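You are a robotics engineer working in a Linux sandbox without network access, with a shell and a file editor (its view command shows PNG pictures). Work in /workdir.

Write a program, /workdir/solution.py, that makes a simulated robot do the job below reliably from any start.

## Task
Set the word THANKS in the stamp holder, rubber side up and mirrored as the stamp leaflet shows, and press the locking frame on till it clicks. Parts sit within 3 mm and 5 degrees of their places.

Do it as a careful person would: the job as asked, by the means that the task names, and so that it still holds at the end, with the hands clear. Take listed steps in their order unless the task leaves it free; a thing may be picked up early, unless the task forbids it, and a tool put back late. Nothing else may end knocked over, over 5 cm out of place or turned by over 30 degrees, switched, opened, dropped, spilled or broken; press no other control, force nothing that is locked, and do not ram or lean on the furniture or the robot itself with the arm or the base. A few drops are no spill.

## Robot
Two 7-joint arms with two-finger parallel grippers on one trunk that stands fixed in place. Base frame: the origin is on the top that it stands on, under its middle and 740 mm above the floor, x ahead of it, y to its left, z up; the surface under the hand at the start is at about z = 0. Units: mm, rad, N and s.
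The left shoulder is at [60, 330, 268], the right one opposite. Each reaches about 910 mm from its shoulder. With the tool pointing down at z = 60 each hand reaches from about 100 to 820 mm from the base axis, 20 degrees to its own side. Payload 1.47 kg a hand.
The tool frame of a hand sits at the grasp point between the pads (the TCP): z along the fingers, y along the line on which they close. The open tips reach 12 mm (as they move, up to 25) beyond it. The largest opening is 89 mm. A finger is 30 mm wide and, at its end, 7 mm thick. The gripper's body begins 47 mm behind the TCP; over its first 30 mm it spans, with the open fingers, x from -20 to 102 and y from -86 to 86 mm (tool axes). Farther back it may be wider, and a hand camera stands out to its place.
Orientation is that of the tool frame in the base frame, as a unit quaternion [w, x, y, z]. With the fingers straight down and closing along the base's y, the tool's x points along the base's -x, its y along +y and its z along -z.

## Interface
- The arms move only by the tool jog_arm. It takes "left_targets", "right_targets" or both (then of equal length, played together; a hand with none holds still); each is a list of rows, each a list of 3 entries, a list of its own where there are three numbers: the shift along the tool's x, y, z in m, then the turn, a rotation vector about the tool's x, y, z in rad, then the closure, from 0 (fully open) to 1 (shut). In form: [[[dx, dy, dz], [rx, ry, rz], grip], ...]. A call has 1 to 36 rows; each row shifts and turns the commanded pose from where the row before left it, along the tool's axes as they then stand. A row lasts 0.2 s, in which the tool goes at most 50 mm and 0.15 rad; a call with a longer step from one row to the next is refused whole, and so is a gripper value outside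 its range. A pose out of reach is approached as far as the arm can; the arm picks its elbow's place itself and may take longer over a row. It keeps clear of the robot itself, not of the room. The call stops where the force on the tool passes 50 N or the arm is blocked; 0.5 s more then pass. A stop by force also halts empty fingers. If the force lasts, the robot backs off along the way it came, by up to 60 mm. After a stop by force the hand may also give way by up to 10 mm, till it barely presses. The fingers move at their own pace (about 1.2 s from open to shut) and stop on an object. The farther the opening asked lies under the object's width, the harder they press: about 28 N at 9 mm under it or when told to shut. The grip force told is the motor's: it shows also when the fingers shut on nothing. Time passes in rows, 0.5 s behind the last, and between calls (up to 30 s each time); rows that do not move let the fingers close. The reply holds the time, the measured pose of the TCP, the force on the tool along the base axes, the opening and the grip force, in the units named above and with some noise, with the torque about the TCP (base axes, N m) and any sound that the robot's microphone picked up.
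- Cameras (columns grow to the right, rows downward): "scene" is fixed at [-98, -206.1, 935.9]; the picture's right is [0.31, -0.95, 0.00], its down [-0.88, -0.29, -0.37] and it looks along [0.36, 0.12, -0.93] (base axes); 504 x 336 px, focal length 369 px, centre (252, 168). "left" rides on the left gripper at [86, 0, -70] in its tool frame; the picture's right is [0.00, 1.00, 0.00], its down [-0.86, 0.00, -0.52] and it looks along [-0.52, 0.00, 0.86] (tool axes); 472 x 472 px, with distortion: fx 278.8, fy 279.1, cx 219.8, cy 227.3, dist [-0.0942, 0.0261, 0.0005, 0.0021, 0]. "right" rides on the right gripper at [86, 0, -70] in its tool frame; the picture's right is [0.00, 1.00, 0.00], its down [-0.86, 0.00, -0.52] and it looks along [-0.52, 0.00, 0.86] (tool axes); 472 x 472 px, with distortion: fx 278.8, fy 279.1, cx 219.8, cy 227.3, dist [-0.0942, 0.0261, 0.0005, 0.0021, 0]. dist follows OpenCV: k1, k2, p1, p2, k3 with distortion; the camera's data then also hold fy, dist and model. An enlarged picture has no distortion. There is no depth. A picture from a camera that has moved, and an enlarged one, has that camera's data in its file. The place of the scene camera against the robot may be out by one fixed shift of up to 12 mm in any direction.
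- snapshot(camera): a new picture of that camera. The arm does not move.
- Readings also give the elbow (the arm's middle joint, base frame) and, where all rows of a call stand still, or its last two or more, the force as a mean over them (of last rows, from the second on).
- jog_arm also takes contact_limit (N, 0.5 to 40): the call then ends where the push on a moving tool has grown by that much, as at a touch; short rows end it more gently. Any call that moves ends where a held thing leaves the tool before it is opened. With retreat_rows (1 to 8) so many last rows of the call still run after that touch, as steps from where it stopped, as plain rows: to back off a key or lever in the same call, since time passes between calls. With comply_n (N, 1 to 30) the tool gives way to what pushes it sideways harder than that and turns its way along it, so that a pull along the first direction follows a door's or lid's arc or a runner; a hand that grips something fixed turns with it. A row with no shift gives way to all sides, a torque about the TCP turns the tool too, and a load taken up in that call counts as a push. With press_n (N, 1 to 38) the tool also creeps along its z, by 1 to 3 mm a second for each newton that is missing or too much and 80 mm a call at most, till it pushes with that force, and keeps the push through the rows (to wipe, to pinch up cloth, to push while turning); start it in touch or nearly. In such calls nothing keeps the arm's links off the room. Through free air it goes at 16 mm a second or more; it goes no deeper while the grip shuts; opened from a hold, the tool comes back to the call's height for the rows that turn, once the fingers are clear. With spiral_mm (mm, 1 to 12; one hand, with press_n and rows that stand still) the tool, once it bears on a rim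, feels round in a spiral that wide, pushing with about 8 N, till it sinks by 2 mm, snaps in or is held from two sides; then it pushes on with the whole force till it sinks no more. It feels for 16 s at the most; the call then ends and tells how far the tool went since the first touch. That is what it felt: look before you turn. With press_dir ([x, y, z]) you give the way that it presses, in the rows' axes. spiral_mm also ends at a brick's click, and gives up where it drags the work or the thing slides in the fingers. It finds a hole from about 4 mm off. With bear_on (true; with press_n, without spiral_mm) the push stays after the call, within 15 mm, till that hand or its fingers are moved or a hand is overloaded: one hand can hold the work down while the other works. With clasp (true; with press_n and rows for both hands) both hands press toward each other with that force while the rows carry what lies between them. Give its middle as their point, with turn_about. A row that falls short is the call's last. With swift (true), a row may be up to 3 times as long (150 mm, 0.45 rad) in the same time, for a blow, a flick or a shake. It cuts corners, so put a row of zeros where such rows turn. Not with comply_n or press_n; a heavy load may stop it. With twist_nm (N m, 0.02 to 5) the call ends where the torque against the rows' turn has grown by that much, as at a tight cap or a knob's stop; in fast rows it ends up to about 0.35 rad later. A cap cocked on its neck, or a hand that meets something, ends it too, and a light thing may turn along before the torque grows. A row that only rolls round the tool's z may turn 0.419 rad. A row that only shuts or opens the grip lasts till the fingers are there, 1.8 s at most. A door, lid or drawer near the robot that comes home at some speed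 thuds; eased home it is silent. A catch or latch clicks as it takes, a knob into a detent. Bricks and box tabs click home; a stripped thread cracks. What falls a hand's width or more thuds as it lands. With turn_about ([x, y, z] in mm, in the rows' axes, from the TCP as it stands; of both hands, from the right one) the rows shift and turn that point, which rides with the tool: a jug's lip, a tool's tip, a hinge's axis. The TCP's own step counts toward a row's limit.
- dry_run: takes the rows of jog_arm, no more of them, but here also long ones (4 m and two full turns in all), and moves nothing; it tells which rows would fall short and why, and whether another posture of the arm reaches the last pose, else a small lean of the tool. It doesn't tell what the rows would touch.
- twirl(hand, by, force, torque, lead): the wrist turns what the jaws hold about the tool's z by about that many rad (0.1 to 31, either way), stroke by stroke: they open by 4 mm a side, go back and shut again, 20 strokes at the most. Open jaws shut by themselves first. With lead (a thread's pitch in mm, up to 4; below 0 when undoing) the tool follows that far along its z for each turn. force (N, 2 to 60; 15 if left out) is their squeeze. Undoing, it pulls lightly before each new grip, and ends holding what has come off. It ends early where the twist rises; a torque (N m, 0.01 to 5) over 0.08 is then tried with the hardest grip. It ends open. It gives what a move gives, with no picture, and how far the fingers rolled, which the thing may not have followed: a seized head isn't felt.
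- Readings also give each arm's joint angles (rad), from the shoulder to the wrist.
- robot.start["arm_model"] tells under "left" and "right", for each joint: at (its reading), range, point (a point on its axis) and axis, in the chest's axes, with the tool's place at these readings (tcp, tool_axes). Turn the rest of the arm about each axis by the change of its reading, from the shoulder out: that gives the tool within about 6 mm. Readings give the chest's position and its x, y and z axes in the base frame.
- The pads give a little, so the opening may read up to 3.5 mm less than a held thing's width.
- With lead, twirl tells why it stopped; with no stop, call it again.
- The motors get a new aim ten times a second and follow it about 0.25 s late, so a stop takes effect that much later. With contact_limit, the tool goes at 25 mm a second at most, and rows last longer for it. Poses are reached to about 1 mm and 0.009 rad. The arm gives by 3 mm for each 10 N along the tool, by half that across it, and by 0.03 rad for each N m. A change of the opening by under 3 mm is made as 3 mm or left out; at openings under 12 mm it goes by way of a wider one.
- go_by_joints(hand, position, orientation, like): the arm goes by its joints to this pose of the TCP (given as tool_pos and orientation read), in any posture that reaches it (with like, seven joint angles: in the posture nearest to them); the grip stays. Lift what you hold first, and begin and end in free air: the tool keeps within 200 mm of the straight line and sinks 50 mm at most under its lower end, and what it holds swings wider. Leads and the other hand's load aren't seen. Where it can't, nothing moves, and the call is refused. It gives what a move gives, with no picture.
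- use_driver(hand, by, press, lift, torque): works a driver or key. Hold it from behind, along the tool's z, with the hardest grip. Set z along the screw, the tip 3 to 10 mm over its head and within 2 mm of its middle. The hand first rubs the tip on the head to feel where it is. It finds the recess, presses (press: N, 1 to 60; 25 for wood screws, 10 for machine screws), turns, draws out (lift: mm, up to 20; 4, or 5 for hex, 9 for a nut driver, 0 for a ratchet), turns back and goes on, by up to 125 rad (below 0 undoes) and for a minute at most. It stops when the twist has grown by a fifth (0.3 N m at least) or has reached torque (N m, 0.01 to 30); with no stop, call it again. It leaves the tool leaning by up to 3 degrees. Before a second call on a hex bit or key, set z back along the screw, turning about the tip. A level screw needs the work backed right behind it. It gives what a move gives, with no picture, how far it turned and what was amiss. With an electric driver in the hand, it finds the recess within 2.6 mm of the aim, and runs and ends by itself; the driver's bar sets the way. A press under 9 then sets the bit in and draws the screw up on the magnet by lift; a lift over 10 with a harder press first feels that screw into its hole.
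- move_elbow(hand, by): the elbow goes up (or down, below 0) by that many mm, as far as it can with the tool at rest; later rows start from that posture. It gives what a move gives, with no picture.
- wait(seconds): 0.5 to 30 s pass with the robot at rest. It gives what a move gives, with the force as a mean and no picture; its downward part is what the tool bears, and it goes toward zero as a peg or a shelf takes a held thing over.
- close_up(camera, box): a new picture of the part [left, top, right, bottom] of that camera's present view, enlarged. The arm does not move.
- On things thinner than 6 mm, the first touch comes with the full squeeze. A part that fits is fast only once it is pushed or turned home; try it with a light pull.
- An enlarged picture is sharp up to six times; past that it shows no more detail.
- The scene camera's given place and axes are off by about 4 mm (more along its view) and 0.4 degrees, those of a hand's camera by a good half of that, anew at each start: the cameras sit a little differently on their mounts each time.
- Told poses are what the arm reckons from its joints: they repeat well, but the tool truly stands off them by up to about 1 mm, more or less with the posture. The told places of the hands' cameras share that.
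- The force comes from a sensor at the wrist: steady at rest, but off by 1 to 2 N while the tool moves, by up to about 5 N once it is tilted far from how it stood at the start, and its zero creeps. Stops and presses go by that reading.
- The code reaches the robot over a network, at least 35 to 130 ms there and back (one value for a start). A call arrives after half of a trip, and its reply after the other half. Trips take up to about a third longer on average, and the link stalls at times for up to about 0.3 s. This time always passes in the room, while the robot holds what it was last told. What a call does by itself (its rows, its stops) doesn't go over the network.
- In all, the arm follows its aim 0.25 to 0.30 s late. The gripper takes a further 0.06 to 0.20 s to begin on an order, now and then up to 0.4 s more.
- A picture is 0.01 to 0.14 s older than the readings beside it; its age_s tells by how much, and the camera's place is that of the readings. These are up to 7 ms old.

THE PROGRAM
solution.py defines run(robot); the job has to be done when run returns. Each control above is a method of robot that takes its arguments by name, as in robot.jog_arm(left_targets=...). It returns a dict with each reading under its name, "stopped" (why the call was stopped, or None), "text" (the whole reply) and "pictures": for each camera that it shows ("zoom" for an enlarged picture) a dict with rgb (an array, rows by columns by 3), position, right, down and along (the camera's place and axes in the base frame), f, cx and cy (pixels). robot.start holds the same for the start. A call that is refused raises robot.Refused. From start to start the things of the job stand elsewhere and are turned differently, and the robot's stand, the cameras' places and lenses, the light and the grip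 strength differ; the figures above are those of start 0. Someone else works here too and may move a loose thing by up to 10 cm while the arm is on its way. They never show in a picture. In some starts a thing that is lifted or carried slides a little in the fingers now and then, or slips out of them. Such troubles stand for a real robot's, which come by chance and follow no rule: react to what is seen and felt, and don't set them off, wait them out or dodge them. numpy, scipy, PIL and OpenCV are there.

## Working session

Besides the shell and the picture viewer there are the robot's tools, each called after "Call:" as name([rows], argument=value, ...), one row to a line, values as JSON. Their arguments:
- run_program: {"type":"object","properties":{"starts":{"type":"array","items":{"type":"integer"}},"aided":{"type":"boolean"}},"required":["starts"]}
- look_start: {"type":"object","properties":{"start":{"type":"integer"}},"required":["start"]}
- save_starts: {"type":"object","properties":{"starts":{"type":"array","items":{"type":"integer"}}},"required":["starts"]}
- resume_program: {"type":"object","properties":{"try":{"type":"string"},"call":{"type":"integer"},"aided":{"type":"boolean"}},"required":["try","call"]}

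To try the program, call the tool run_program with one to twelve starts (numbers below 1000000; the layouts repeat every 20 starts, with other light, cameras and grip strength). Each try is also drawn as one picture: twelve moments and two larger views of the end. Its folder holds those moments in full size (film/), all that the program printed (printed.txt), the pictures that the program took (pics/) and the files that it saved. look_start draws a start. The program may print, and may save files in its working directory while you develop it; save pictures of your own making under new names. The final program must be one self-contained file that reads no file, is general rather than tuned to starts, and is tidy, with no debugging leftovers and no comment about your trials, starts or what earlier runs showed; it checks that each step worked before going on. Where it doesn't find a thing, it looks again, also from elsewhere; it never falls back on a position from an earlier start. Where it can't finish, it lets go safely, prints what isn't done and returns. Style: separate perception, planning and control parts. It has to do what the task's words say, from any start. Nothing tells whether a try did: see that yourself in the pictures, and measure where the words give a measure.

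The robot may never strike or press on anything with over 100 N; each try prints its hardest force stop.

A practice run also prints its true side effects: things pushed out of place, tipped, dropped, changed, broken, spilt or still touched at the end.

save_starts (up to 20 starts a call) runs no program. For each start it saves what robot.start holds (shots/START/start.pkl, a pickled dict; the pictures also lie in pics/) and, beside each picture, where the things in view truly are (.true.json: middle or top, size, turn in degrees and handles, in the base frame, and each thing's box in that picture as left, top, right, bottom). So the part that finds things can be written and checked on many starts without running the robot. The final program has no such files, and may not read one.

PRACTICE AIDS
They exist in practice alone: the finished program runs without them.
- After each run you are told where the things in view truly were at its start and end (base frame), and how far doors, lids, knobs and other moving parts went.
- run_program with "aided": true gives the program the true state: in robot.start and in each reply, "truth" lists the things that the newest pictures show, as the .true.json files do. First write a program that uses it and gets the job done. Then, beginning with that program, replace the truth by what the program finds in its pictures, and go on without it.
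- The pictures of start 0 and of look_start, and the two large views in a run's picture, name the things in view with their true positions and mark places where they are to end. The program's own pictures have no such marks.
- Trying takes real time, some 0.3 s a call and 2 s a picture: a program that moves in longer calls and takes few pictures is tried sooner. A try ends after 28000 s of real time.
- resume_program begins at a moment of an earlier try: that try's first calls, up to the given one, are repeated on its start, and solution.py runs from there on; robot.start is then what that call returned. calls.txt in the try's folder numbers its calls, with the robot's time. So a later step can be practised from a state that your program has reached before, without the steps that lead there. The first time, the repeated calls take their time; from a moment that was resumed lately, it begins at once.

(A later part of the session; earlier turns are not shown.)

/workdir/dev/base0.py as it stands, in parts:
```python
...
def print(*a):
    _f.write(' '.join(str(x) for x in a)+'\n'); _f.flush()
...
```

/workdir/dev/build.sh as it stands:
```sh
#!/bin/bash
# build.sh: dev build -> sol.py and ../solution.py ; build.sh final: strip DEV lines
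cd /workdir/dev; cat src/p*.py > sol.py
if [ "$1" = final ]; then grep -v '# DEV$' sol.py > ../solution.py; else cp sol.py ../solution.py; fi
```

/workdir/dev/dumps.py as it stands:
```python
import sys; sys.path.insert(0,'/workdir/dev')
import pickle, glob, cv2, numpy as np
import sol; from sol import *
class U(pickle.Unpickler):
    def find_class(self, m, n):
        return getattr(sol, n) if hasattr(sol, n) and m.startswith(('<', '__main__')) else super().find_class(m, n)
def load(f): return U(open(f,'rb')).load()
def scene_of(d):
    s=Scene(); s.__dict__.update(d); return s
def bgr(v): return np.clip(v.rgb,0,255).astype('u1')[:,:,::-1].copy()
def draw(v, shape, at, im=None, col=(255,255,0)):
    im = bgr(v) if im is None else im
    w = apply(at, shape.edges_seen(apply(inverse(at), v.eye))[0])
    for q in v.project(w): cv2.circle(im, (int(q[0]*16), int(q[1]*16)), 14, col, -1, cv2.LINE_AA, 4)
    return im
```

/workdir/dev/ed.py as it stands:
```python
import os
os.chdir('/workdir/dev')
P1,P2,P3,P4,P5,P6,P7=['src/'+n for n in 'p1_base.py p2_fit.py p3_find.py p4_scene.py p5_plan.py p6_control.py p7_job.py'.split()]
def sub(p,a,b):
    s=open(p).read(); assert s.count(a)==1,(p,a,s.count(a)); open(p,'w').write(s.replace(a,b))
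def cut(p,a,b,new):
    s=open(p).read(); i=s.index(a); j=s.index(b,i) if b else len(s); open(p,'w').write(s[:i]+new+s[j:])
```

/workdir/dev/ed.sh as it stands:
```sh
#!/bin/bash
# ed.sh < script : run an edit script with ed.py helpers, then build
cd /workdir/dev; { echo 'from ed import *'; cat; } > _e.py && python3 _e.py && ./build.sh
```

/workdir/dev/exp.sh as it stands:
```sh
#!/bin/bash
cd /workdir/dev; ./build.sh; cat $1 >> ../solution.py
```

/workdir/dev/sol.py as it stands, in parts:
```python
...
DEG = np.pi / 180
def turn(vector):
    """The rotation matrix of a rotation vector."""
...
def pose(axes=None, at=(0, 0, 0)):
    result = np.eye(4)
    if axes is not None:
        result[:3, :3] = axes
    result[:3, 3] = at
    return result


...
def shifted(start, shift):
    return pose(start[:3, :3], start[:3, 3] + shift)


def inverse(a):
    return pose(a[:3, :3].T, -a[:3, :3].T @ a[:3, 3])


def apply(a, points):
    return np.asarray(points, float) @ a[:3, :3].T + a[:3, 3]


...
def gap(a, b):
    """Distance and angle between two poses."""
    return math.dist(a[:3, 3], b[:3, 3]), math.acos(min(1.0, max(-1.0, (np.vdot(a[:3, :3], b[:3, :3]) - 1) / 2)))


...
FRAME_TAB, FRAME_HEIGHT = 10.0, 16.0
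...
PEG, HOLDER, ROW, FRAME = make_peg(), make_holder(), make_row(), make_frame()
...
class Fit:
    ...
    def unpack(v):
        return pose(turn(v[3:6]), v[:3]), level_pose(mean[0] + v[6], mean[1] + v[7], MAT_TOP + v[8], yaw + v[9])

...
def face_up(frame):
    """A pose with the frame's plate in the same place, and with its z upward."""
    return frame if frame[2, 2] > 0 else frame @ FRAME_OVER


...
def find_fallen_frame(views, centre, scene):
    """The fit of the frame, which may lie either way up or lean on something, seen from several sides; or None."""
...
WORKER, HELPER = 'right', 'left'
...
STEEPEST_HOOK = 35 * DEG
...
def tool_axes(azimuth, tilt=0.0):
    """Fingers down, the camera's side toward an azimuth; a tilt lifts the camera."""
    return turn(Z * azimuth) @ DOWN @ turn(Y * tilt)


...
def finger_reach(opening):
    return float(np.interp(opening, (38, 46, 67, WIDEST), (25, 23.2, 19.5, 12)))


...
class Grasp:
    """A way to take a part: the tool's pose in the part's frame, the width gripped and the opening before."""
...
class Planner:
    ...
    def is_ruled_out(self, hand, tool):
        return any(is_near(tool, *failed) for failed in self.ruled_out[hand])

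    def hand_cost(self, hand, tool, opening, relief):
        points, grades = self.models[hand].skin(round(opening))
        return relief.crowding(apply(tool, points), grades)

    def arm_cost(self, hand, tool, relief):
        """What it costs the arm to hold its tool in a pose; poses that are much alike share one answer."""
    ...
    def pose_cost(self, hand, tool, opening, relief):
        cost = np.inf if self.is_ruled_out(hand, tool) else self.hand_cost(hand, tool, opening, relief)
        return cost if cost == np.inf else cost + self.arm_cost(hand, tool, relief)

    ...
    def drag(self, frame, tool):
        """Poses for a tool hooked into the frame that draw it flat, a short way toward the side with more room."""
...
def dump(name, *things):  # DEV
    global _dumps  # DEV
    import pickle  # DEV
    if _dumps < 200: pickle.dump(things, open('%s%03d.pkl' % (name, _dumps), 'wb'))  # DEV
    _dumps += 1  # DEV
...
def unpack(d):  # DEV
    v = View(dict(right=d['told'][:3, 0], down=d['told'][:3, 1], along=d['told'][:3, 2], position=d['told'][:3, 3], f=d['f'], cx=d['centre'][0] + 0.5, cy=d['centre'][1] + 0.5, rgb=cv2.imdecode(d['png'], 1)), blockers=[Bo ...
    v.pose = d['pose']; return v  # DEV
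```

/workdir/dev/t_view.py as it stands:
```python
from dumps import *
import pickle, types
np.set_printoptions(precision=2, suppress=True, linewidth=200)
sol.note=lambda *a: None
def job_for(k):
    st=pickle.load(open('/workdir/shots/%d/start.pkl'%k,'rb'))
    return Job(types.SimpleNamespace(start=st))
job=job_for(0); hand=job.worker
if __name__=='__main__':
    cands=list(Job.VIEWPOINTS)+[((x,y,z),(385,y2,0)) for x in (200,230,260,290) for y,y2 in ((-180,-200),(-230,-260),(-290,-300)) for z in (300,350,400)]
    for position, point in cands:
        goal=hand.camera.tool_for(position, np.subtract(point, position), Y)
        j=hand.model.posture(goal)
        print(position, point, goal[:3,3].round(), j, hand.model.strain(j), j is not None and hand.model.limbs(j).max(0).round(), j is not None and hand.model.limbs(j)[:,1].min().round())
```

```bash
cd /workdir; d=runs/059_start111; grep -v "^  jog\|^  swing\|snap\|^bar\|^holder\|^survey" $d/log.txt | head -50 | cut -c1-260; ls $d | grep pkl; cd dev;  cat > t_tmp.py <<'E'
from dumps import *
from t_view import job_for
views, centre, sc, truth = load(sorted(glob.glob('../runs/059_start111/fallen*.pkl'))[1])
views=[unpack(v) for v in views]; scene=scene_of(sc)
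at=find_fallen_frame(views, centre, scene).pose
pickle.dump((sc, at), open('/tmp/f2.pkl','wb'))
job = job_for(0); job.scene.__dict__.update(sc); job.scene.frame = at
P=job.planner; frame=at
top, relief = face_up(frame), P.relief([FRAME])
roll = np.arctan2(top[2, 1], top[2, 2]); print(np.degrees(roll))
for steep in (35,30,25,20,15,10,0):
  axes = top[:3, :3] @ turn(X * (np.clip(roll, -steep*DEG, steep*DEG) - roll))
  for depth, along, spin in itertools.product((6.5, 4, 2.5), (0,), (0, np.pi)):
    tips = apply(top, (along, 0, FRAME_HEIGHT - depth))
    tool = shifted(pose(axes @ tool_axes(spin), tips + axes[:, 2] * -finger_reach(0)*-1),Z)
    print(steep, depth, round(spin), tool[:3,3].round(), tool[:3,2].round(2), P.hand_cost(WORKER, tool, 0, relief), P.arm_cost(WORKER, tool, relief))
E
python t_tmp.py
```

```text
frame [207.65  57.5   22.63] [0. 0. 1.] 0.81 110 -11.90
frame [ 11.45 106.2   23.  ] [0. 0. 1.] 0.00 0 10.00
frame [207.38  46.88  23.  ] [-0. -0.  1.] 0.85 107 -11.60
fallen [(0.8, 1853), (0.83, 1837), (0.98, 1821), (0.83, 1840), (0.81, 1851), (0.86, 1838)] [202.92  50.58  50.11] [-0.72  0.01  0.69] 0.98 0.09
hover frame nudge right [-0.01 45.65 14.01] 0
frame [202.95  50.69  49.93] [-0.72  0.01  0.69] 1.00 352 -0.00
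HOOK [0.88 0.01] [-0.01 45.65 14.01]
frame [204.94  53.76  45.45] [-0.76 -0.06  0.65] 0.38 365 -8.40
frame [176.88  58.26  23.95] [ 0.01 -0.    1.  ] 0.72 340 -11.80
frame [205.76  52.57  46.99] [-0.77  0.02  0.64] 0.34 347 -7.00
frame [204.93  61.58  47.6 ] [-0.73  0.02  0.68] 0.39 225 -6.30
frame [206.61  51.71  53.44] [-0.75  0.08  0.65] 0.54 85 -6.80
frame [204.73  58.05  60.33] [-0.81  0.07  0.59] 0.38 485 -1.30
frame [177.16  58.52  24.25] [0. 0. 1.] 0.73 328 -11.40
fallen [(0.98, 2038), (0.98, 2038), (0.98, 2038), (0.98, 2038), (0.98, 2038), (0.98, 2038)] [172.61  58.51  27.82] [ 0.64 -0.04 -0.77] 0.96 -0.48
seated? T [-0.43  0.06  0.12] 0.90
seated? H [-0.49  0.43  0.31] 0.92
seated? A [-0.52 -0.17  0.43] 0.86
seated? N [-0.52 -0.34  0.22] 0.95
seated? K [-0.5   0.42  0.28] 0.97
seated? S [0.17 0.43 0.32] 0.97
MISHAP Mishap('no grasp was found for the frame')
frame [172.37  58.36  28.35] [ 0.64 -0.04 -0.77] 0.97 529 -0.10
MISHAP Mishap('no grasp was found for the frame')
frame [172.39  58.34  28.83] [ 0.64 -0.04 -0.77] 0.96 529 0.40
MISHAP Mishap('no grasp was found for the frame')
frame [172.52  58.66  28.3 ] [ 0.64 -0.04 -0.77] 1.00 529 -0.70
MISHAP Mishap('no grasp was found for the frame')
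frame [172.37  58.41  28.39] [ 0.64 -0.04 -0.77] 0.96 530 0.10
MISHAP Mishap('no grasp was found for the frame')
frame [172.62  58.07  29.3 ] [ 0.64 -0.04 -0.77] 0.96 528 0.50
MISHAP Mishap('no grasp was found for the frame')
frame [172.79  58.69  27.94] [ 0.64 -0.04 -0.77] 1.00 529 -0.30
MISHAP Mishap('no grasp was found for the frame')
frame [172.32  58.44  28.64] [ 0.64 -0.04 -0.77] 0.97 530 0.10
MISHAP Mishap('no grasp was found for the frame')
fallen000.pkl
fallen001.pkl
39.654079147585506
35 6.5 0 [161.  59.  47.] [ 0.57 -0.03 -0.82] inf inf
35 6.5 3 [161.  59.  47.] [ 0.57 -0.03 -0.82] inf inf
35 4 0 [159.  59.  49.] [ 0.57 -0.03 -0.82] inf inf
35 4 3 [159.  59.  49.] [ 0.57 -0.03 -0.82] inf inf
35 2.5 0 [158.  59.  50.] [ 0.57 -0.03 -0.82] inf inf
35 2.5 3 [158.  59.  50.] [ 0.57 -0.03 -0.82] inf inf
30 6.5 0 [162.  59.  48.] [ 0.5  -0.03 -0.87] inf inf
30 6.5 3 [162.  59.  48.] [ 0.5  -0.03 -0.87] inf inf
30 4 0 [161.  59.  50.] [ 0.5  -0.03 -0.87] inf inf
30 4 3 [161.  59.  50.] [ 0.5  -0.03 -0.87] inf inf
30 2.5 0 [160.  59.  51.] [ 0.5  -0.03 -0.87] inf inf
30 2.5 3 [160.  59.  51.] [ 0.5  -0.03 -0.87] inf inf
25 6.5 0 [164.  59.  49.] [ 0.42 -0.02 -0.91] inf inf
25 6.5 3 [164.  59.  49.] [ 0.42 -0.02 -0.91] inf inf
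25 4 0 [163.  59.  51.] [ 0.42 -0.02 -0.91] inf inf
25 4 3 [163.  59.  51.] [ 0.42 -0.02 -0.91] inf inf
25 2.5 0 [162.  59.  52.] [ 0.42 -0.02 -0.91] inf inf
25 2.5 3 [162.  59.  52.] [ 0.42 -0.02 -0.91] inf inf
20 6.5 0 [166.  59.  50.] [ 0.34 -0.02 -0.94] inf 6.464385748976565
20 6.5 3 [166.  59.  50.] [ 0.34 -0.02 -0.94] inf 0.32878174273080263
20 4 0 [165.  59.  52.] [ 0.34 -0.02 -0.94] inf 6.464385748976565
20 4 3 [165.  59.  52.] [ 0.34 -0.02 -0.94] inf 0.32878174273080263
20 2.5 0 [164.  59.  53.] [ 0.34 -0.02 -0.94] inf 6.464385748976565
20 2.5 3 [164.  59.  53.] [ 0.34 -0.02 -0.94] inf 0.32878174273080263
15 6.5 0 [168.  59.  50.] [ 0.26 -0.01 -0.97] 10.0 11.240934394311763
15 6.5 3 [168.  59.  50.] [ 0.26 -0.01 -0.97] 10.0 1.6378607161759617
15 4 0 [167.  59.  52.] [ 0.26 -0.01 -0.97] 10.0 11.240934394311763
15 4 3 [167.  59.  52.] [ 0.26 -0.01 -0.97] 10.0 1.6378607161759617
15 2.5 0 [166.  59.  53.] [ 0.26 -0.01 -0.97] 10.0 11.240934394311763
15 2.5 3 [166.  59.  53.] [ 0.26 -0.01 -0.97] 10.0 1.6378607161759617
10 6.5 0 [171.  59.  51.] [ 0.17 -0.01 -0.98] 18.0 inf
10 6.5 3 [171.  59.  51.] [ 0.17 -0.01 -0.98] 18.0 2.3966028017416283
10 4 0 [169.  59.  53.] [ 0.17 -0.01 -0.98] 10.0 inf
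10 4 3 [169.  59.  53.] [ 0.17 -0.01 -0.98] 10.0 2.3966028017416283
10 2.5 0 [168.  59.  54.] [ 0.17 -0.01 -0.98] 4.0 inf
10 2.5 3 [168.  59.  54.] [ 0.17 -0.01 -0.98] 4.0 2.3966028017416283
0 6.5 0 [175.  58.  51.] [ 0.  0. -1.] 18.0 inf
0 6.5 3 [175.  58.  51.] [ 0.  0. -1.] 18.0 1.936999696537841
0 4 0 [173.  58.  53.] [ 0.  0. -1.] 10.0 inf
0 4 3 [173.  58.  53.] [ 0.  0. -1.] 10.0 1.936999696537841
0 2.5 0 [172.  59.  54.] [ 0.  0. -1.] 10.0 inf
0 2.5 3 [172.  59.  54.] [ 0.  0. -1.] 10.0 1.936999696537841
```

```bash
cd /workdir/dev; ./ed.sh <<'E'
cut(P5, '''        axes = top[:3, :3] @ turn(X * (np.clip(roll, -STEEPEST_HOOK''', '''    def drag(self, frame, tool):''', '''        for lean, depth, along, spin in itertools.product(HOOK_LEANS, (6.5, 4, 2.5), (0, 12, -12), (0, np.pi)):
            axes = top[:3, :3] @ turn(X * (np.clip(roll, -lean, lean) - roll))
            tips = apply(top, (along, 0, FRAME_HEIGHT - depth))
            tool = pose(axes @ tool_axes(spin), tips + axes[:, 2] * finger_reach(0))
            if not self.is_ruled_out(WORKER, tool) and np.isfinite(self.pose_cost(WORKER, shifted(tool, Z), 0, relief)):
                yield Grasp(WORKER, inverse(frame) @ tool, 0, 0)

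''')
sub(P5, "STEEPEST_HOOK = 35 * DEG\n", "# How far fingertips that hook into a leaning frame may lean with it, the best first.\nHOOK_LEANS = (35 * DEG, 25 * DEG, 15 * DEG, 5 * DEG)\n")
E
./exp.sh x_tmp.py; grep -n "go_by\|wait" ../runs/059_start111/calls.txt | sed -n '/^6[5-9]\|^7/p' | head -0
```

```text
(no output)
```

Call:
resume_program(try="056_start111", call=647, aided=true)

```text
start 111: the program ran to its end; ended at 1243 s after 571 calls; force stops 0; side effects: none; picture: runs/060_start111/film.png
truly, at the start (base frame, mm): pink letter peg middle [206.0, 192.0, 28.0], turned 14.0 degrees; yellow letter peg middle [288.0, -112.0, 28.0], turned -58.0 degrees; green letter peg middle [73.0, 144.0, 11.0], turned -37.0 degrees; blue letter peg middle [263.0, 174.0, 28.0], turned 105.0 degrees; orange letter peg middle [60.0, 102.0, 11.0], turned 117.0 degrees; locking frame middle [295.0, 50.0, 18.0], turned -88.0 degrees; stamp leaflet middle [475.0, 34.0, 133.0], turned -87.0 degrees; stamp holder middle [209.0, 50.0, 21.0], turned -90.0 degrees; stamp project board middle [227.0, 50.0, 14.0], turned -90.0 degrees; purple scrapbook album middle [517.0, 625.0, 48.0], turned -95.0 degrees; grey scrapbook album middle [517.0, 625.0, 16.0], turned -87.0 degrees
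truly, at the end (base frame, mm): pink letter peg middle [210.0, -5.0, 38.0], turned -91.0 degrees; yellow letter peg middle [210.0, 18.0, 38.0], turned -91.0 degrees; green letter peg middle [210.0, 41.0, 38.0], turned -91.0 degrees; blue letter peg middle [210.0, 65.0, 38.0], turned 89.0 degrees; orange letter peg middle [211.0, 88.0, 38.0], turned -90.0 degrees; purple letter peg middle [211.0, 111.0, 38.0], turned 89.0 degrees; locking frame middle [210.0, 53.0, 30.0], turned -91.0 degrees; red twine spool middle [577.0, -480.0, 40.0], turned 90.0 degrees
Looking again: no grasp was found for the frame
The word is set and the frame has clicked on.
```

```bash
cd /workdir; d=runs/060_start111; grep -v "^  jog\|^  swing\|snap\|^bar\|^holder\|^survey\|^seated" $d/log.txt | head -90 | cut -c1-200
```

```text
frame [207.72  57.34  23.47] [-0. -0.  1.] 0.79 110 -11.10
frame [207.26  46.84  22.98] [-0. -0.  1.] 0.85 107 -11.60
fallen [(0.83, 1839), (0.82, 1839), (0.98, 1824), (0.85, 1837), (0.98, 1824), (0.98, 1824)] [203.07  50.66  50.51] [ 0.72 -0.01 -0.69] 0.98 0.01
hover frame nudge right [ -0.   -45.65  12.04] 0
frame [203.32  50.62  50.04] [ 0.72 -0.01 -0.69] 1.00 345 0.00
HOOK [1.08 0.  ] [ -0.   -45.65  12.04]
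frame [201.32  49.12  43.57] [ 0.64  0.02 -0.77] 0.59 416 -8.00
frame [181.39  50.62  24.18] [ 0.01 -0.    1.  ] 0.81 305 -11.40
frame [200.72  40.76  48.35] [ 0.65  0.03 -0.76] 0.56 471 -3.80
frame [200.82  51.97  48.37] [ 0.64  0.04 -0.76] 0.61 265 -5.10
frame [213.39 259.59  23.  ] [0. 0. 1.] 0.00 0 -6.50
frame [196.76  49.89  49.37] [ 0.64 -0.11 -0.76] 0.55 78 -5.40
frame [200.92  51.14  45.26] [ 0.63 -0.04 -0.77] 0.60 420 -5.80
frame [180.92  50.45  20.86] [0.01 0.   1.  ] 0.82 293 -11.80
fallen [(0.98, 1966), (0.98, 1966), (0.98, 1966), (0.98, 1966), (0.98, 1966), (0.98, 1966)] [176.55  50.18  27.67] [ 0.66 -0.01 -0.75] 0.97 -0.10
hover frame drag right [ -0.   -11.06  -8.42] 0
frame [176.99  50.    27.85] [ 0.66 -0.02 -0.75] 1.00 352 -0.30
HOOK [5.2 0. ] [ -0.   -11.06  -8.42]
frame [177.    51.12  26.76] [ 0.58  0.01 -0.81] 1.00 530 -0.90
hover frame drag right [12.   -8.84 -9.39] 0
frame [177.26  50.73  27.55] [ 0.59 -0.   -0.81] 0.93 368 -1.20
HOOK [4.53 0.01] [12.   -8.84 -9.39]
frame [177.31  51.3   27.38] [ 0.59  0.   -0.81] 0.99 530 -0.90
hover frame drag right [-12.    -8.92  -6.86] 0
frame [177.35  50.81  28.58] [ 0.6  -0.01 -0.8 ] 0.93 338 -0.60
HOOK [7.17 0.01] [-12.    -8.92  -6.86]
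frame [177.94  51.29  27.57] [ 0.6  0.  -0.8] 1.00 529 -0.90
hover frame drag right [ -0.   -13.12  -7.28] 0
frame [177.83  51.15  27.56] [ 0.6 -0.  -0.8] 0.97 340 -1.00
HOOK [7.63 0.  ] [ -0.   -13.12  -7.28]
frame [177.73  51.28  26.87] [ 0.58  0.   -0.81] 0.99 530 -1.00
hover frame drag right [ 12.   -12.8   -7.48] 0
frame [177.93  50.88  27.49] [ 0.59 -0.   -0.81] 0.96 355 -1.10
HOOK [7.42 0.  ] [ 12.   -12.8   -7.48]
frame [177.91  51.38  27.13] [ 0.59  0.   -0.81] 0.99 530 -1.00
hover frame drag right [-12.   -12.93  -7.39] 0
frame [178.13  51.42  28.34] [ 0.6  -0.01 -0.8 ] 0.96 316 -0.60
HOOK [6.84 0.  ] [-12.   -12.93  -7.39]
frame [178.2   51.72  27.35] [ 0.59  0.   -0.81] 0.99 530 -1.10
MISHAP Mishap('no grasp was found for the frame')
frame [178.05  51.7   27.23] [ 0.59  0.   -0.81] 0.99 530 -1.00
  out of reach right [172.17  51.55  50.57] [ 0.26  0.01 -0.97]
hover frame drag right [-0.   -8.97 -9.33] 0
frame [178.14  51.37  27.45] [ 0.59 -0.   -0.81] 0.95 355 -1.10
HOOK [5.82 0.  ] [-0.   -8.97 -9.33]
frame [178.1   51.82  27.41] [ 0.59  0.   -0.81] 0.98 530 -1.20
  out of reach right [172.18  39.7   50.68] [ 0.26  0.   -0.97]
hover frame drag right [12.   -9.08 -9.29] 0
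frame [178.47  51.28  27.71] [ 0.59 -0.   -0.8 ] 0.95 368 -1.40
HOOK [1.3  0.01] [12.   -9.08 -9.29]
frame [181.9  53.1  40.1] [ 0.61  0.02 -0.79] 0.50 459 0.80
frame [168.2   54.13  22.61] [0.01 0.   1.  ] 0.48 376 -3.10
frame [181.45  56.73  22.39] [ 0.55  0.01 -0.83] 0.49 423 -5.50
frame [171.39  54.85  28.93] [-0.  0.  1.] 0.48 369 -6.30
frame [181.27  61.23  24.93] [ 0.55  0.1  -0.83] 0.53 228 -8.50
frame [171.24  53.13  29.05] [-0.  0.  1.] 0.46 207 -6.10
frame [170.66  52.14  25.09] [ 0.45 -0.07 -0.89] 0.91 22 -5.50
frame [181.68  54.07  34.02] [ 0.6 -0.  -0.8] 0.46 430 0.80
frame [171.13  54.13  27.77] [-0.  0.  1.] 0.49 367 -6.00
fallen [(0.85, 2042), (0.85, 2042), (0.85, 2042), (0.85, 2042), (0.85, 2042), (0.85, 2042)] [169.07  53.39  26.57] [ 0.39  0.   -0.92] 0.84 -0.58
hover frame drag right [-12.    -3.38  -8.27] 0
frame [169.31  53.47  25.47] [ 0.35 -0.   -0.94] 0.90 387 -1.50
HOOK [2.09 0.  ] [-12.    -3.38  -8.27]
frame [165.06  57.6   21.41] [ 0.    0.09 -1.  ] 0.63 513 0.00
frame [151.53  56.77  23.7 ] [0.01 0.01 1.  ] 0.97 546 0.10
hover frame drag right [-0.  -0.  34.5] 0
frame [151.6   57.16  22.52] [0.01 0.   1.  ] 0.97 318 -0.70
HOOK [0.83 0.01] [-0.  -0.  34.5]
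frame [158.16  56.16  24.96] [0.02 0.   1.  ] 0.51 461 1.70
frame [125.38  57.04  22.26] [ 0.01 -0.    1.  ] 0.87 546 -1.10
hover frame insert right [ 0.   0.  33.5] 60.00
frame [125.63  56.68  22.56] [ 0.01 -0.    1.  ] 1.00 509 -0.70
held [-0.02  1.62  0.62] [-0.48 -0.08 -0.32] 0.70 579
held [ 0.02  0.01 -0.04] [-0.08 -0.02  0.02] 0.74 577
held [-0.   -0.03  0.01] [0.15 0.03 0.02] 0.71 575
lined up 4 [-0.07  0.01 -0.13] 0.36
PLUNGE [0 0] [ 0.14 -0.03  1.27]
frame [211.3   51.45  35.86] [-0. -0.  1.] 1.00 240 -0.40
frame height 0.86
TOUCH frame [ 0.32  0.59 -0.8 ]
PRESS 24 [1.23 1.28 0.4 ] 1
frame [211.48  52.55  34.35] [-0. -0.  1.] 0.96 251 -0.90
frame height -0.65
```

```bash
cd /workdir/dev; ./ed.sh <<'E'
sub(P5, '''            tips = apply(top, (along, 0, FRAME_HEIGHT - depth))
            tool = pose(axes @ tool_axes(spin), tips + axes[:, 2] * finger_reach(0))
''', '''            mouth = apply(top, (along, 0, FRAME_HEIGHT - 1))
            tool = pose(axes @ tool_axes(spin), mouth + axes[:, 2] * (finger_reach(0) + 1 - depth))
''')
sub(P7, "if gap(arm.tool, tool)[0] < 3:", "if gap(arm.tool, tool)[0] < 4:")
E
cp -r src src_bak_ctx10b; ./build.sh
```

```text
(no output)
```

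Call:
run_program(starts=[120,121,122,123,124,125,126,128,130,131,132,134], aided=true)

```text
start 120: the program ran to its end; ended at 519 s after 516 calls; force stops 0; side effects: none; picture: runs/061_start120/film.png
truly, at the start (base frame, mm): pink letter peg middle [160.0, -160.0, 28.0], turned -108.0 degrees; yellow letter peg middle [291.0, -236.0, 18.0], turned 148.0 degrees; green letter peg middle [196.0, -110.0, 28.0], turned 7.0 degrees; blue letter peg middle [115.0, 30.0, 28.0], turned -9.0 degrees; orange letter peg middle [152.0, 72.0, 28.0], turned -5.0 degrees; purple letter peg middle [145.0, 128.0, 28.0], turned -120.0 degrees; locking frame middle [295.0, 0.0, 18.0], turned -88.0 degrees; stamp leaflet middle [479.0, 55.0, 133.0], turned -88.0 degrees; crimper leaflet middle [536.0, 0.0, 723.0], turned -90.0 degrees; stamp holder middle [209.0, 0.0, 21.0], turned -90.0 degrees; stamp project board middle [227.0, 0.0, 14.0], turned -90.0 degrees
truly, at the end (base frame, mm): pink letter peg middle [209.0, -56.0, 38.0], turned -90.0 degrees; yellow letter peg middle [210.0, -33.0, 38.0], turned 90.0 degrees; green letter peg middle [209.0, -10.0, 38.0], turned -90.0 degrees; blue letter peg middle [209.0, 13.0, 38.0], turned 90.0 degrees; orange letter peg middle [209.0, 36.0, 38.0], turned -90.0 degrees; purple letter peg middle [209.0, 59.0, 38.0], turned -90.0 degrees; locking frame middle [209.0, 1.0, 30.0], turned -90.0 degrees; red twine spool middle [577.0, -530.0, 40.0], turned 90.0 degrees
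The word is set and the frame has clicked on.

start 121: the program ran to its end; ended at 404 s after 416 calls; force stops 0; side effects: none; picture: runs/061_start121/film.png
truly, at the start (base frame, mm): pink letter peg middle [248.0, 56.0, 28.0], turned 174.0 degrees; yellow letter peg middle [399.0, -41.0, 28.0], turned -9.0 degrees; green letter peg middle [223.0, 162.0, 28.0], turned 153.0 degrees; blue letter peg middle [218.0, 213.0, 28.0], turned -35.0 degrees; orange letter peg middle [343.0, 296.0, 28.0], turned 84.0 degrees; purple letter peg middle [321.0, -78.0, 28.0], turned -85.0 degrees; locking frame middle [395.0, 100.0, 18.0], turned -88.0 degrees; stamp leaflet middle [564.0, -8.0, 133.0], turned -91.0 degrees; stamp project board middle [327.0, 100.0, 14.0], turned -90.0 degrees; stamp holder middle [309.0, 100.0, 21.0], turned -90.0 degrees; purple scrapbook album middle [617.0, 675.0, 48.0], turned -95.0 degrees; grey scrapbook album middle [617.0, 675.0, 16.0], turned -87.0 degrees
truly, at the end (base frame, mm): pink letter peg middle [309.0, 43.0, 38.0], turned -90.0 degrees; yellow letter peg middle [309.0, 66.0, 38.0], turned 90.0 degrees; green letter peg middle [309.0, 89.0, 38.0], turned -90.0 degrees; blue letter peg middle [309.0, 112.0, 38.0], turned 90.0 degrees; orange letter peg middle [309.0, 136.0, 38.0], turned -90.0 degrees; purple letter peg middle [309.0, 159.0, 38.0], turned -90.0 degrees; locking frame middle [309.0, 101.0, 30.0], turned -90.0 degrees; red twine spool middle [677.0, -430.0, 40.0], turned 90.0 degrees
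The word is set and the frame has clicked on.

start 122: the program ran to its end; ended at 595 s after 542 calls; force stops 0; side effects: none; picture: runs/061_start122/film.png
truly, at the start (base frame, mm): pink letter peg middle [238.0, 131.0, 28.0], turned -51.0 degrees; yellow letter peg middle [424.0, -136.0, 28.0], turned 131.0 degrees; green letter peg middle [174.0, -141.0, 11.0], turned -112.0 degrees; blue letter peg middle [240.0, 27.0, 28.0], turned -30.0 degrees; orange letter peg middle [177.0, -7.0, 10.0], turned -78.0 degrees; purple letter peg middle [223.0, -95.0, 28.0], turned -51.0 degrees; locking frame middle [395.0, 0.0, 18.0], turned -88.0 degrees; stamp holder middle [309.0, 0.0, 21.0], turned -90.0 degrees; stamp project board middle [327.0, 0.0, 14.0], turned -90.0 degrees; stamp leaflet middle [567.0, -59.0, 133.0], turned -91.0 degrees
truly, at the end (base frame, mm): pink letter peg middle [310.0, -56.0, 38.0], turned -90.0 degrees; yellow letter peg middle [310.0, -33.0, 38.0], turned -90.0 degrees; green letter peg middle [310.0, -11.0, 38.0], turned -90.0 degrees; blue letter peg middle [309.0, 13.0, 38.0], turned -91.0 degrees; orange letter peg middle [310.0, 36.0, 38.0], turned -90.0 degrees; purple letter peg middle [310.0, 59.0, 38.0], turned -90.0 degrees; locking frame middle [310.0, 1.0, 30.0], turned -90.0 degrees; red twine spool middle [677.0, -530.0, 40.0], turned 90.0 degrees
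The word is set and the frame has clicked on.

start 123: the program ran to its end; ended at 565 s after 519 calls; force stops 0; side effects: none; picture: runs/061_start123/film.png
truly, at the start (base frame, mm): pink letter peg middle [177.0, 207.0, 10.0], turned -80.0 degrees; yellow letter peg middle [414.0, -144.0, 28.0], turned 13.0 degrees; green letter peg middle [304.0, -137.0, 28.0], turned -114.0 degrees; blue letter peg middle [349.0, 121.0, 28.0], turned 144.0 degrees; orange letter peg middle [252.0, -87.0, 28.0], turned -74.0 degrees; purple letter peg middle [223.0, -40.0, 28.0], turned 132.0 degrees; locking frame middle [395.0, 0.0, 18.0], turned -88.0 degrees; stamp leaflet middle [567.0, 0.0, 133.0], turned -90.0 degrees; stamp holder middle [309.0, 0.0, 21.0], turned -90.0 degrees; stamp project board middle [327.0, 0.0, 14.0], turned -90.0 degrees
truly, at the end (base frame, mm): pink letter peg middle [310.0, -56.0, 38.0], turned -90.0 degrees; yellow letter peg middle [310.0, -33.0, 38.0], turned -90.0 degrees; green letter peg middle [310.0, -10.0, 38.0], turned -90.0 degrees; blue letter peg middle [310.0, 13.0, 38.0], turned -90.0 degrees; orange letter peg middle [309.0, 36.0, 38.0], turned -90.0 degrees; purple letter peg middle [309.0, 59.0, 38.0], turned 90.0 degrees; locking frame middle [309.0, 2.0, 30.0], turned -89.0 degrees; red twine spool middle [677.0, -530.0, 40.0], turned 90.0 degrees
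Looking again: the held part does not lie in the fingers as it should
The word is set and the frame has clicked on.

start 124: the program ran to its end; ended at 738 s after 700 calls; force stops 0; side effects: none; picture: runs/061_start124/film.png
truly, at the start (base frame, mm): pink letter peg middle [257.0, 75.0, 28.0], turned 113.0 degrees; yellow letter peg middle [359.0, -265.0, 18.0], turned -168.0 degrees; green letter peg middle [220.0, -169.0, 28.0], turned -167.0 degrees; blue letter peg middle [318.0, 176.0, 28.0], turned -64.0 degrees; orange letter peg middle [302.0, 118.0, 28.0], turned 9.0 degrees; purple letter peg middle [322.0, -127.0, 28.0], turned 78.0 degrees; locking frame middle [410.0, -66.0, 18.0], turned 85.0 degrees; stamp leaflet middle [586.0, -75.0, 133.0], turned -81.0 degrees; stamp holder middle [309.0, 0.0, 21.0], turned -90.0 degrees; stamp project board middle [327.0, 0.0, 14.0], turned -90.0 degrees
truly, at the end (base frame, mm): pink letter peg middle [310.0, -56.0, 38.0], turned -90.0 degrees; yellow letter peg middle [309.0, -32.0, 38.0], turned -90.0 degrees; green letter peg middle [310.0, -9.0, 38.0], turned -90.0 degrees; blue letter peg middle [309.0, 14.0, 38.0], turned 90.0 degrees; orange letter peg middle [309.0, 37.0, 38.0], turned -90.0 degrees; purple letter peg middle [309.0, 60.0, 38.0], turned 90.0 degrees; locking frame middle [309.0, 2.0, 30.0], turned 90.0 degrees; red twine spool middle [677.0, -530.0, 40.0], turned 90.0 degrees
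Looking again: the right arm was stopped on its way: stopped in row 1 (right hand): the held thing left the tool; the commanded pose is now the measured one
The word is set and the frame has clicked on.

start 125: the program ran to its end; ended at 431 s after 445 calls; force stops 0; side effects: none; picture: runs/061_start125/film.png
truly, at the start (base frame, mm): pink letter peg middle [255.0, -87.0, 28.0], turned 171.0 degrees; yellow letter peg middle [396.0, -191.0, 28.0], turned -16.0 degrees; green letter peg middle [223.0, 64.0, 28.0], turned -82.0 degrees; blue letter peg middle [221.0, -35.0, 28.0], turned 32.0 degrees; orange letter peg middle [344.0, 73.0, 28.0], turned 2.0 degrees; purple letter peg middle [266.0, -163.0, 28.0], turned 55.0 degrees; locking frame middle [395.0, -50.0, 18.0], turned -88.0 degrees; stamp leaflet middle [580.0, -12.0, 133.0], turned -86.0 degrees; stamp holder middle [309.0, -50.0, 21.0], turned -90.0 degrees; stamp project board middle [327.0, -50.0, 14.0], turned -90.0 degrees
truly, at the end (base frame, mm): pink letter peg middle [310.0, -107.0, 38.0], turned -90.0 degrees; yellow letter peg middle [309.0, -84.0, 38.0], turned 90.0 degrees; green letter peg middle [310.0, -61.0, 38.0], turned -90.0 degrees; blue letter peg middle [310.0, -37.0, 38.0], turned 90.0 degrees; orange letter peg middle [309.0, -14.0, 38.0], turned -90.0 degrees; purple letter peg middle [309.0, 9.0, 38.0], turned 90.0 degrees; locking frame middle [309.0, -49.0, 30.0], turned -90.0 degrees; red twine spool middle [677.0, -580.0, 40.0], turned 90.0 degrees
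The word is set and the frame has clicked on.

start 126: the program ran to its end; ended at 425 s after 442 calls; force stops 0; side effects: none; picture: runs/061_start126/film.png
truly, at the start (base frame, mm): pink letter peg middle [221.0, -118.0, 28.0], turned -93.0 degrees; yellow letter peg middle [370.0, -144.0, 28.0], turned 161.0 degrees; green letter peg middle [292.0, -156.0, 28.0], turned 135.0 degrees; blue letter peg middle [233.0, -12.0, 28.0], turned 18.0 degrees; orange letter peg middle [251.0, 191.0, 28.0], turned -32.0 degrees; purple letter peg middle [244.0, 58.0, 28.0], turned 138.0 degrees; locking frame middle [395.0, 0.0, 18.0], turned -88.0 degrees; stamp leaflet middle [590.0, 8.0, 133.0], turned -88.0 degrees; stamp holder middle [309.0, 0.0, 21.0], turned -90.0 degrees; stamp project board middle [327.0, 0.0, 14.0], turned -90.0 degrees
truly, at the end (base frame, mm): pink letter peg middle [310.0, -56.0, 38.0], turned -90.0 degrees; yellow letter peg middle [310.0, -33.0, 38.0], turned -90.0 degrees; green letter peg middle [310.0, -10.0, 38.0], turned -90.0 degrees; blue letter peg middle [310.0, 14.0, 38.0], turned 90.0 degrees; locking frame middle [310.0, 2.0, 30.0], turned -90.0 degrees; red twine spool middle [677.0, -530.0, 40.0], turned 90.0 degrees
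The word is set and the frame has clicked on.

start 128: the program ran to its end; ended at 597 s after 546 calls; force stops 0; side effects: none; picture: runs/061_start128/film.png
truly, at the start (base frame, mm): pink letter peg middle [217.0, 92.0, 28.0], turned 82.0 degrees; yellow letter peg middle [347.0, -319.0, 18.0], turned -150.0 degrees; green letter peg middle [324.0, 89.0, 28.0], turned 147.0 degrees; blue letter peg middle [170.0, -85.0, 10.0], turned -92.0 degrees; orange letter peg middle [168.0, -158.0, 11.0], turned 98.0 degrees; purple letter peg middle [249.0, -19.0, 28.0], turned -160.0 degrees; locking frame middle [383.0, -40.0, 18.0], turned 91.0 degrees; stamp leaflet middle [567.0, -53.0, 133.0], turned -92.0 degrees; stamp holder middle [309.0, -50.0, 21.0], turned -90.0 degrees; stamp project board middle [327.0, -50.0, 14.0], turned -90.0 degrees
truly, at the end (base frame, mm): pink letter peg middle [310.0, -107.0, 38.0], turned -90.0 degrees; yellow letter peg middle [309.0, -84.0, 38.0], turned -90.0 degrees; green letter peg middle [310.0, -60.0, 38.0], turned -90.0 degrees; blue letter peg middle [310.0, -37.0, 38.0], turned 90.0 degrees; orange letter peg middle [310.0, -14.0, 38.0], turned -90.0 degrees; purple letter peg middle [309.0, 9.0, 38.0], turned -90.0 degrees; locking frame middle [309.0, -49.0, 30.0], turned 90.0 degrees
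The word is set and the frame has clicked on.

start 130: the program ran to its end; ended at 587 s after 566 calls; force stops 0; side effects: none; picture: runs/061_start130/film.png
truly, at the start (base frame, mm): pink letter peg middle [235.0, -5.0, 28.0], turned 140.0 degrees; yellow letter peg middle [393.0, -285.0, 18.0], turned 79.0 degrees; green letter peg middle [258.0, -245.0, 28.0], turned 95.0 degrees; blue letter peg middle [235.0, 134.0, 28.0], turned -38.0 degrees; orange letter peg middle [237.0, 80.0, 28.0], turned -68.0 degrees; purple letter peg middle [251.0, -117.0, 28.0], turned 18.0 degrees; locking frame middle [395.0, -50.0, 18.0], turned -88.0 degrees; stamp leaflet middle [579.0, -112.0, 133.0], turned -86.0 degrees; stamp holder middle [309.0, -50.0, 21.0], turned -90.0 degrees; stamp project board middle [327.0, -50.0, 14.0], turned -90.0 degrees
truly, at the end (base frame, mm): pink letter peg middle [310.0, -106.0, 38.0], turned -90.0 degrees; yellow letter peg middle [310.0, -83.0, 38.0], turned 90.0 degrees; green letter peg middle [310.0, -60.0, 38.0], turned -90.0 degrees; blue letter peg middle [310.0, -36.0, 38.0], turned 90.0 degrees; orange letter peg middle [310.0, -13.0, 38.0], turned -90.0 degrees; locking frame middle [310.0, -48.0, 30.0], turned -90.0 degrees; red twine spool middle [677.0, -580.0, 40.0], turned 90.0 degrees; stamp leaflet middle [579.0, -112.0, 133.0], turned -86.0 degrees
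Looking again: the right arm was stopped on its way: stopped (right hand): the held thing left the tool; the commanded pose is now the measured one
Looking again: the right arm was stopped on its way: stopped (right hand): the held thing left the tool; the commanded pose is now the measured one
The word is set and the frame has clicked on.

start 131: the program ran to its end; ended at 1130 s after 1011 calls; force stops 0; side effects: none; picture: runs/061_start131/film.png
truly, at the start (base frame, mm): pink letter peg middle [206.0, 192.0, 28.0], turned 14.0 degrees; yellow letter peg middle [288.0, -112.0, 28.0], turned -58.0 degrees; green letter peg middle [73.0, 144.0, 11.0], turned -37.0 degrees; blue letter peg middle [263.0, 174.0, 28.0], turned 105.0 degrees; orange letter peg middle [60.0, 102.0, 11.0], turned 117.0 degrees; locking frame middle [295.0, 50.0, 18.0], turned -88.0 degrees; stamp leaflet middle [475.0, 34.0, 133.0], turned -87.0 degrees; stamp holder middle [209.0, 50.0, 21.0], turned -90.0 degrees; stamp project board middle [227.0, 50.0, 14.0], turned -90.0 degrees; purple scrapbook album middle [517.0, 625.0, 48.0], turned -95.0 degrees; grey scrapbook album middle [517.0, 625.0, 16.0], turned -87.0 degrees; crimper leaflet middle [536.0, 50.0, 723.0], turned -90.0 degrees
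truly, at the end (base frame, mm): pink letter peg middle [209.0, -6.0, 38.0], turned -90.0 degrees; yellow letter peg middle [209.0, 17.0, 38.0], turned -90.0 degrees; green letter peg middle [209.0, 40.0, 38.0], turned -90.0 degrees; blue letter peg middle [209.0, 63.0, 38.0], turned 90.0 degrees; orange letter peg middle [209.0, 87.0, 38.0], turned -90.0 degrees; purple letter peg middle [209.0, 110.0, 38.0], turned -90.0 degrees; locking frame middle [209.0, 52.0, 30.0], turned -90.0 degrees; red twine spool middle [577.0, -480.0, 40.0], turned 90.0 degrees
Looking again: the fingers shut to 0.0 mm
Looking again: the fingers shut to 0.0 mm
Looking again: the fingers shut to 0.0 mm
The word is set and the frame has clicked on.

start 132: the program ran to its end; ended at 583 s after 572 calls; force stops 0; side effects: none; picture: runs/061_start132/film.png
truly, at the start (base frame, mm): pink letter peg middle [234.0, 25.0, 28.0], turned 75.0 degrees; yellow letter peg middle [408.0, -131.0, 28.0], turned 153.0 degrees; green letter peg middle [253.0, -132.0, 28.0], turned -26.0 degrees; blue letter peg middle [312.0, -98.0, 28.0], turned -23.0 degrees; orange letter peg middle [229.0, 119.0, 28.0], turned 133.0 degrees; purple letter peg middle [250.0, -20.0, 28.0], turned 45.0 degrees; locking frame middle [388.0, 8.0, 18.0], turned 104.0 degrees; stamp leaflet middle [574.0, 151.0, 133.0], turned -86.0 degrees; stamp holder middle [309.0, 50.0, 21.0], turned -90.0 degrees; stamp project board middle [327.0, 50.0, 14.0], turned -90.0 degrees
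truly, at the end (base frame, mm): pink letter peg middle [310.0, -6.0, 38.0], turned -90.0 degrees; yellow letter peg middle [310.0, 17.0, 38.0], turned -90.0 degrees; green letter peg middle [310.0, 41.0, 38.0], turned -90.0 degrees; blue letter peg middle [310.0, 64.0, 38.0], turned 90.0 degrees; orange letter peg middle [310.0, 87.0, 38.0], turned -90.0 degrees; purple letter peg middle [310.0, 110.0, 38.0], turned 90.0 degrees; locking frame middle [310.0, 52.0, 30.0], turned 90.0 degrees; red twine spool middle [677.0, -480.0, 40.0], turned 90.0 degrees
Looking again: the fingers shut to 0.0 mm
Looking again: the right arm was stopped on its way: stopped in row 2 (right hand): the held thing left the tool; the commanded pose is now the measured one
The word is set and the frame has clicked on.

start 134: the program ran to its end; ended at 855 s after 782 calls; force stops 0; side effects: none; picture: runs/061_start134/film.png
truly, at the start (base frame, mm): pink letter peg middle [88.0, 233.0, 10.0], turned -166.0 degrees; yellow letter peg middle [308.0, -75.0, 28.0], turned -50.0 degrees; green letter peg middle [153.0, -124.0, 28.0], turned 33.0 degrees; blue letter peg middle [196.0, 202.0, 28.0], turned -100.0 degrees; orange letter peg middle [153.0, -27.0, 28.0], turned -117.0 degrees; purple letter peg middle [78.0, -50.0, 11.0], turned -67.0 degrees; locking frame middle [295.0, 50.0, 18.0], turned -88.0 degrees; stamp leaflet middle [474.0, 61.0, 133.0], turned -88.0 degrees; stamp holder middle [209.0, 50.0, 21.0], turned -90.0 degrees; stamp project board middle [227.0, 50.0, 14.0], turned -90.0 degrees
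truly, at the end (base frame, mm): pink letter peg middle [209.0, -7.0, 38.0], turned -90.0 degrees; yellow letter peg middle [209.0, 17.0, 38.0], turned -90.0 degrees; green letter peg middle [210.0, 40.0, 38.0], turned -90.0 degrees; blue letter peg middle [209.0, 63.0, 38.0], turned -89.0 degrees; orange letter peg middle [209.0, 86.0, 38.0], turned -90.0 degrees; purple letter peg middle [209.0, 109.0, 38.0], turned -90.0 degrees; locking frame middle [209.0, 51.0, 30.0], turned -90.0 degrees; red twine spool middle [577.0, -480.0, 40.0], turned 90.0 degrees
Looking again: the fingers shut to 0.0 mm
Looking again: the fingers shut to 0.0 mm
The word is set and the frame has clicked on.
```

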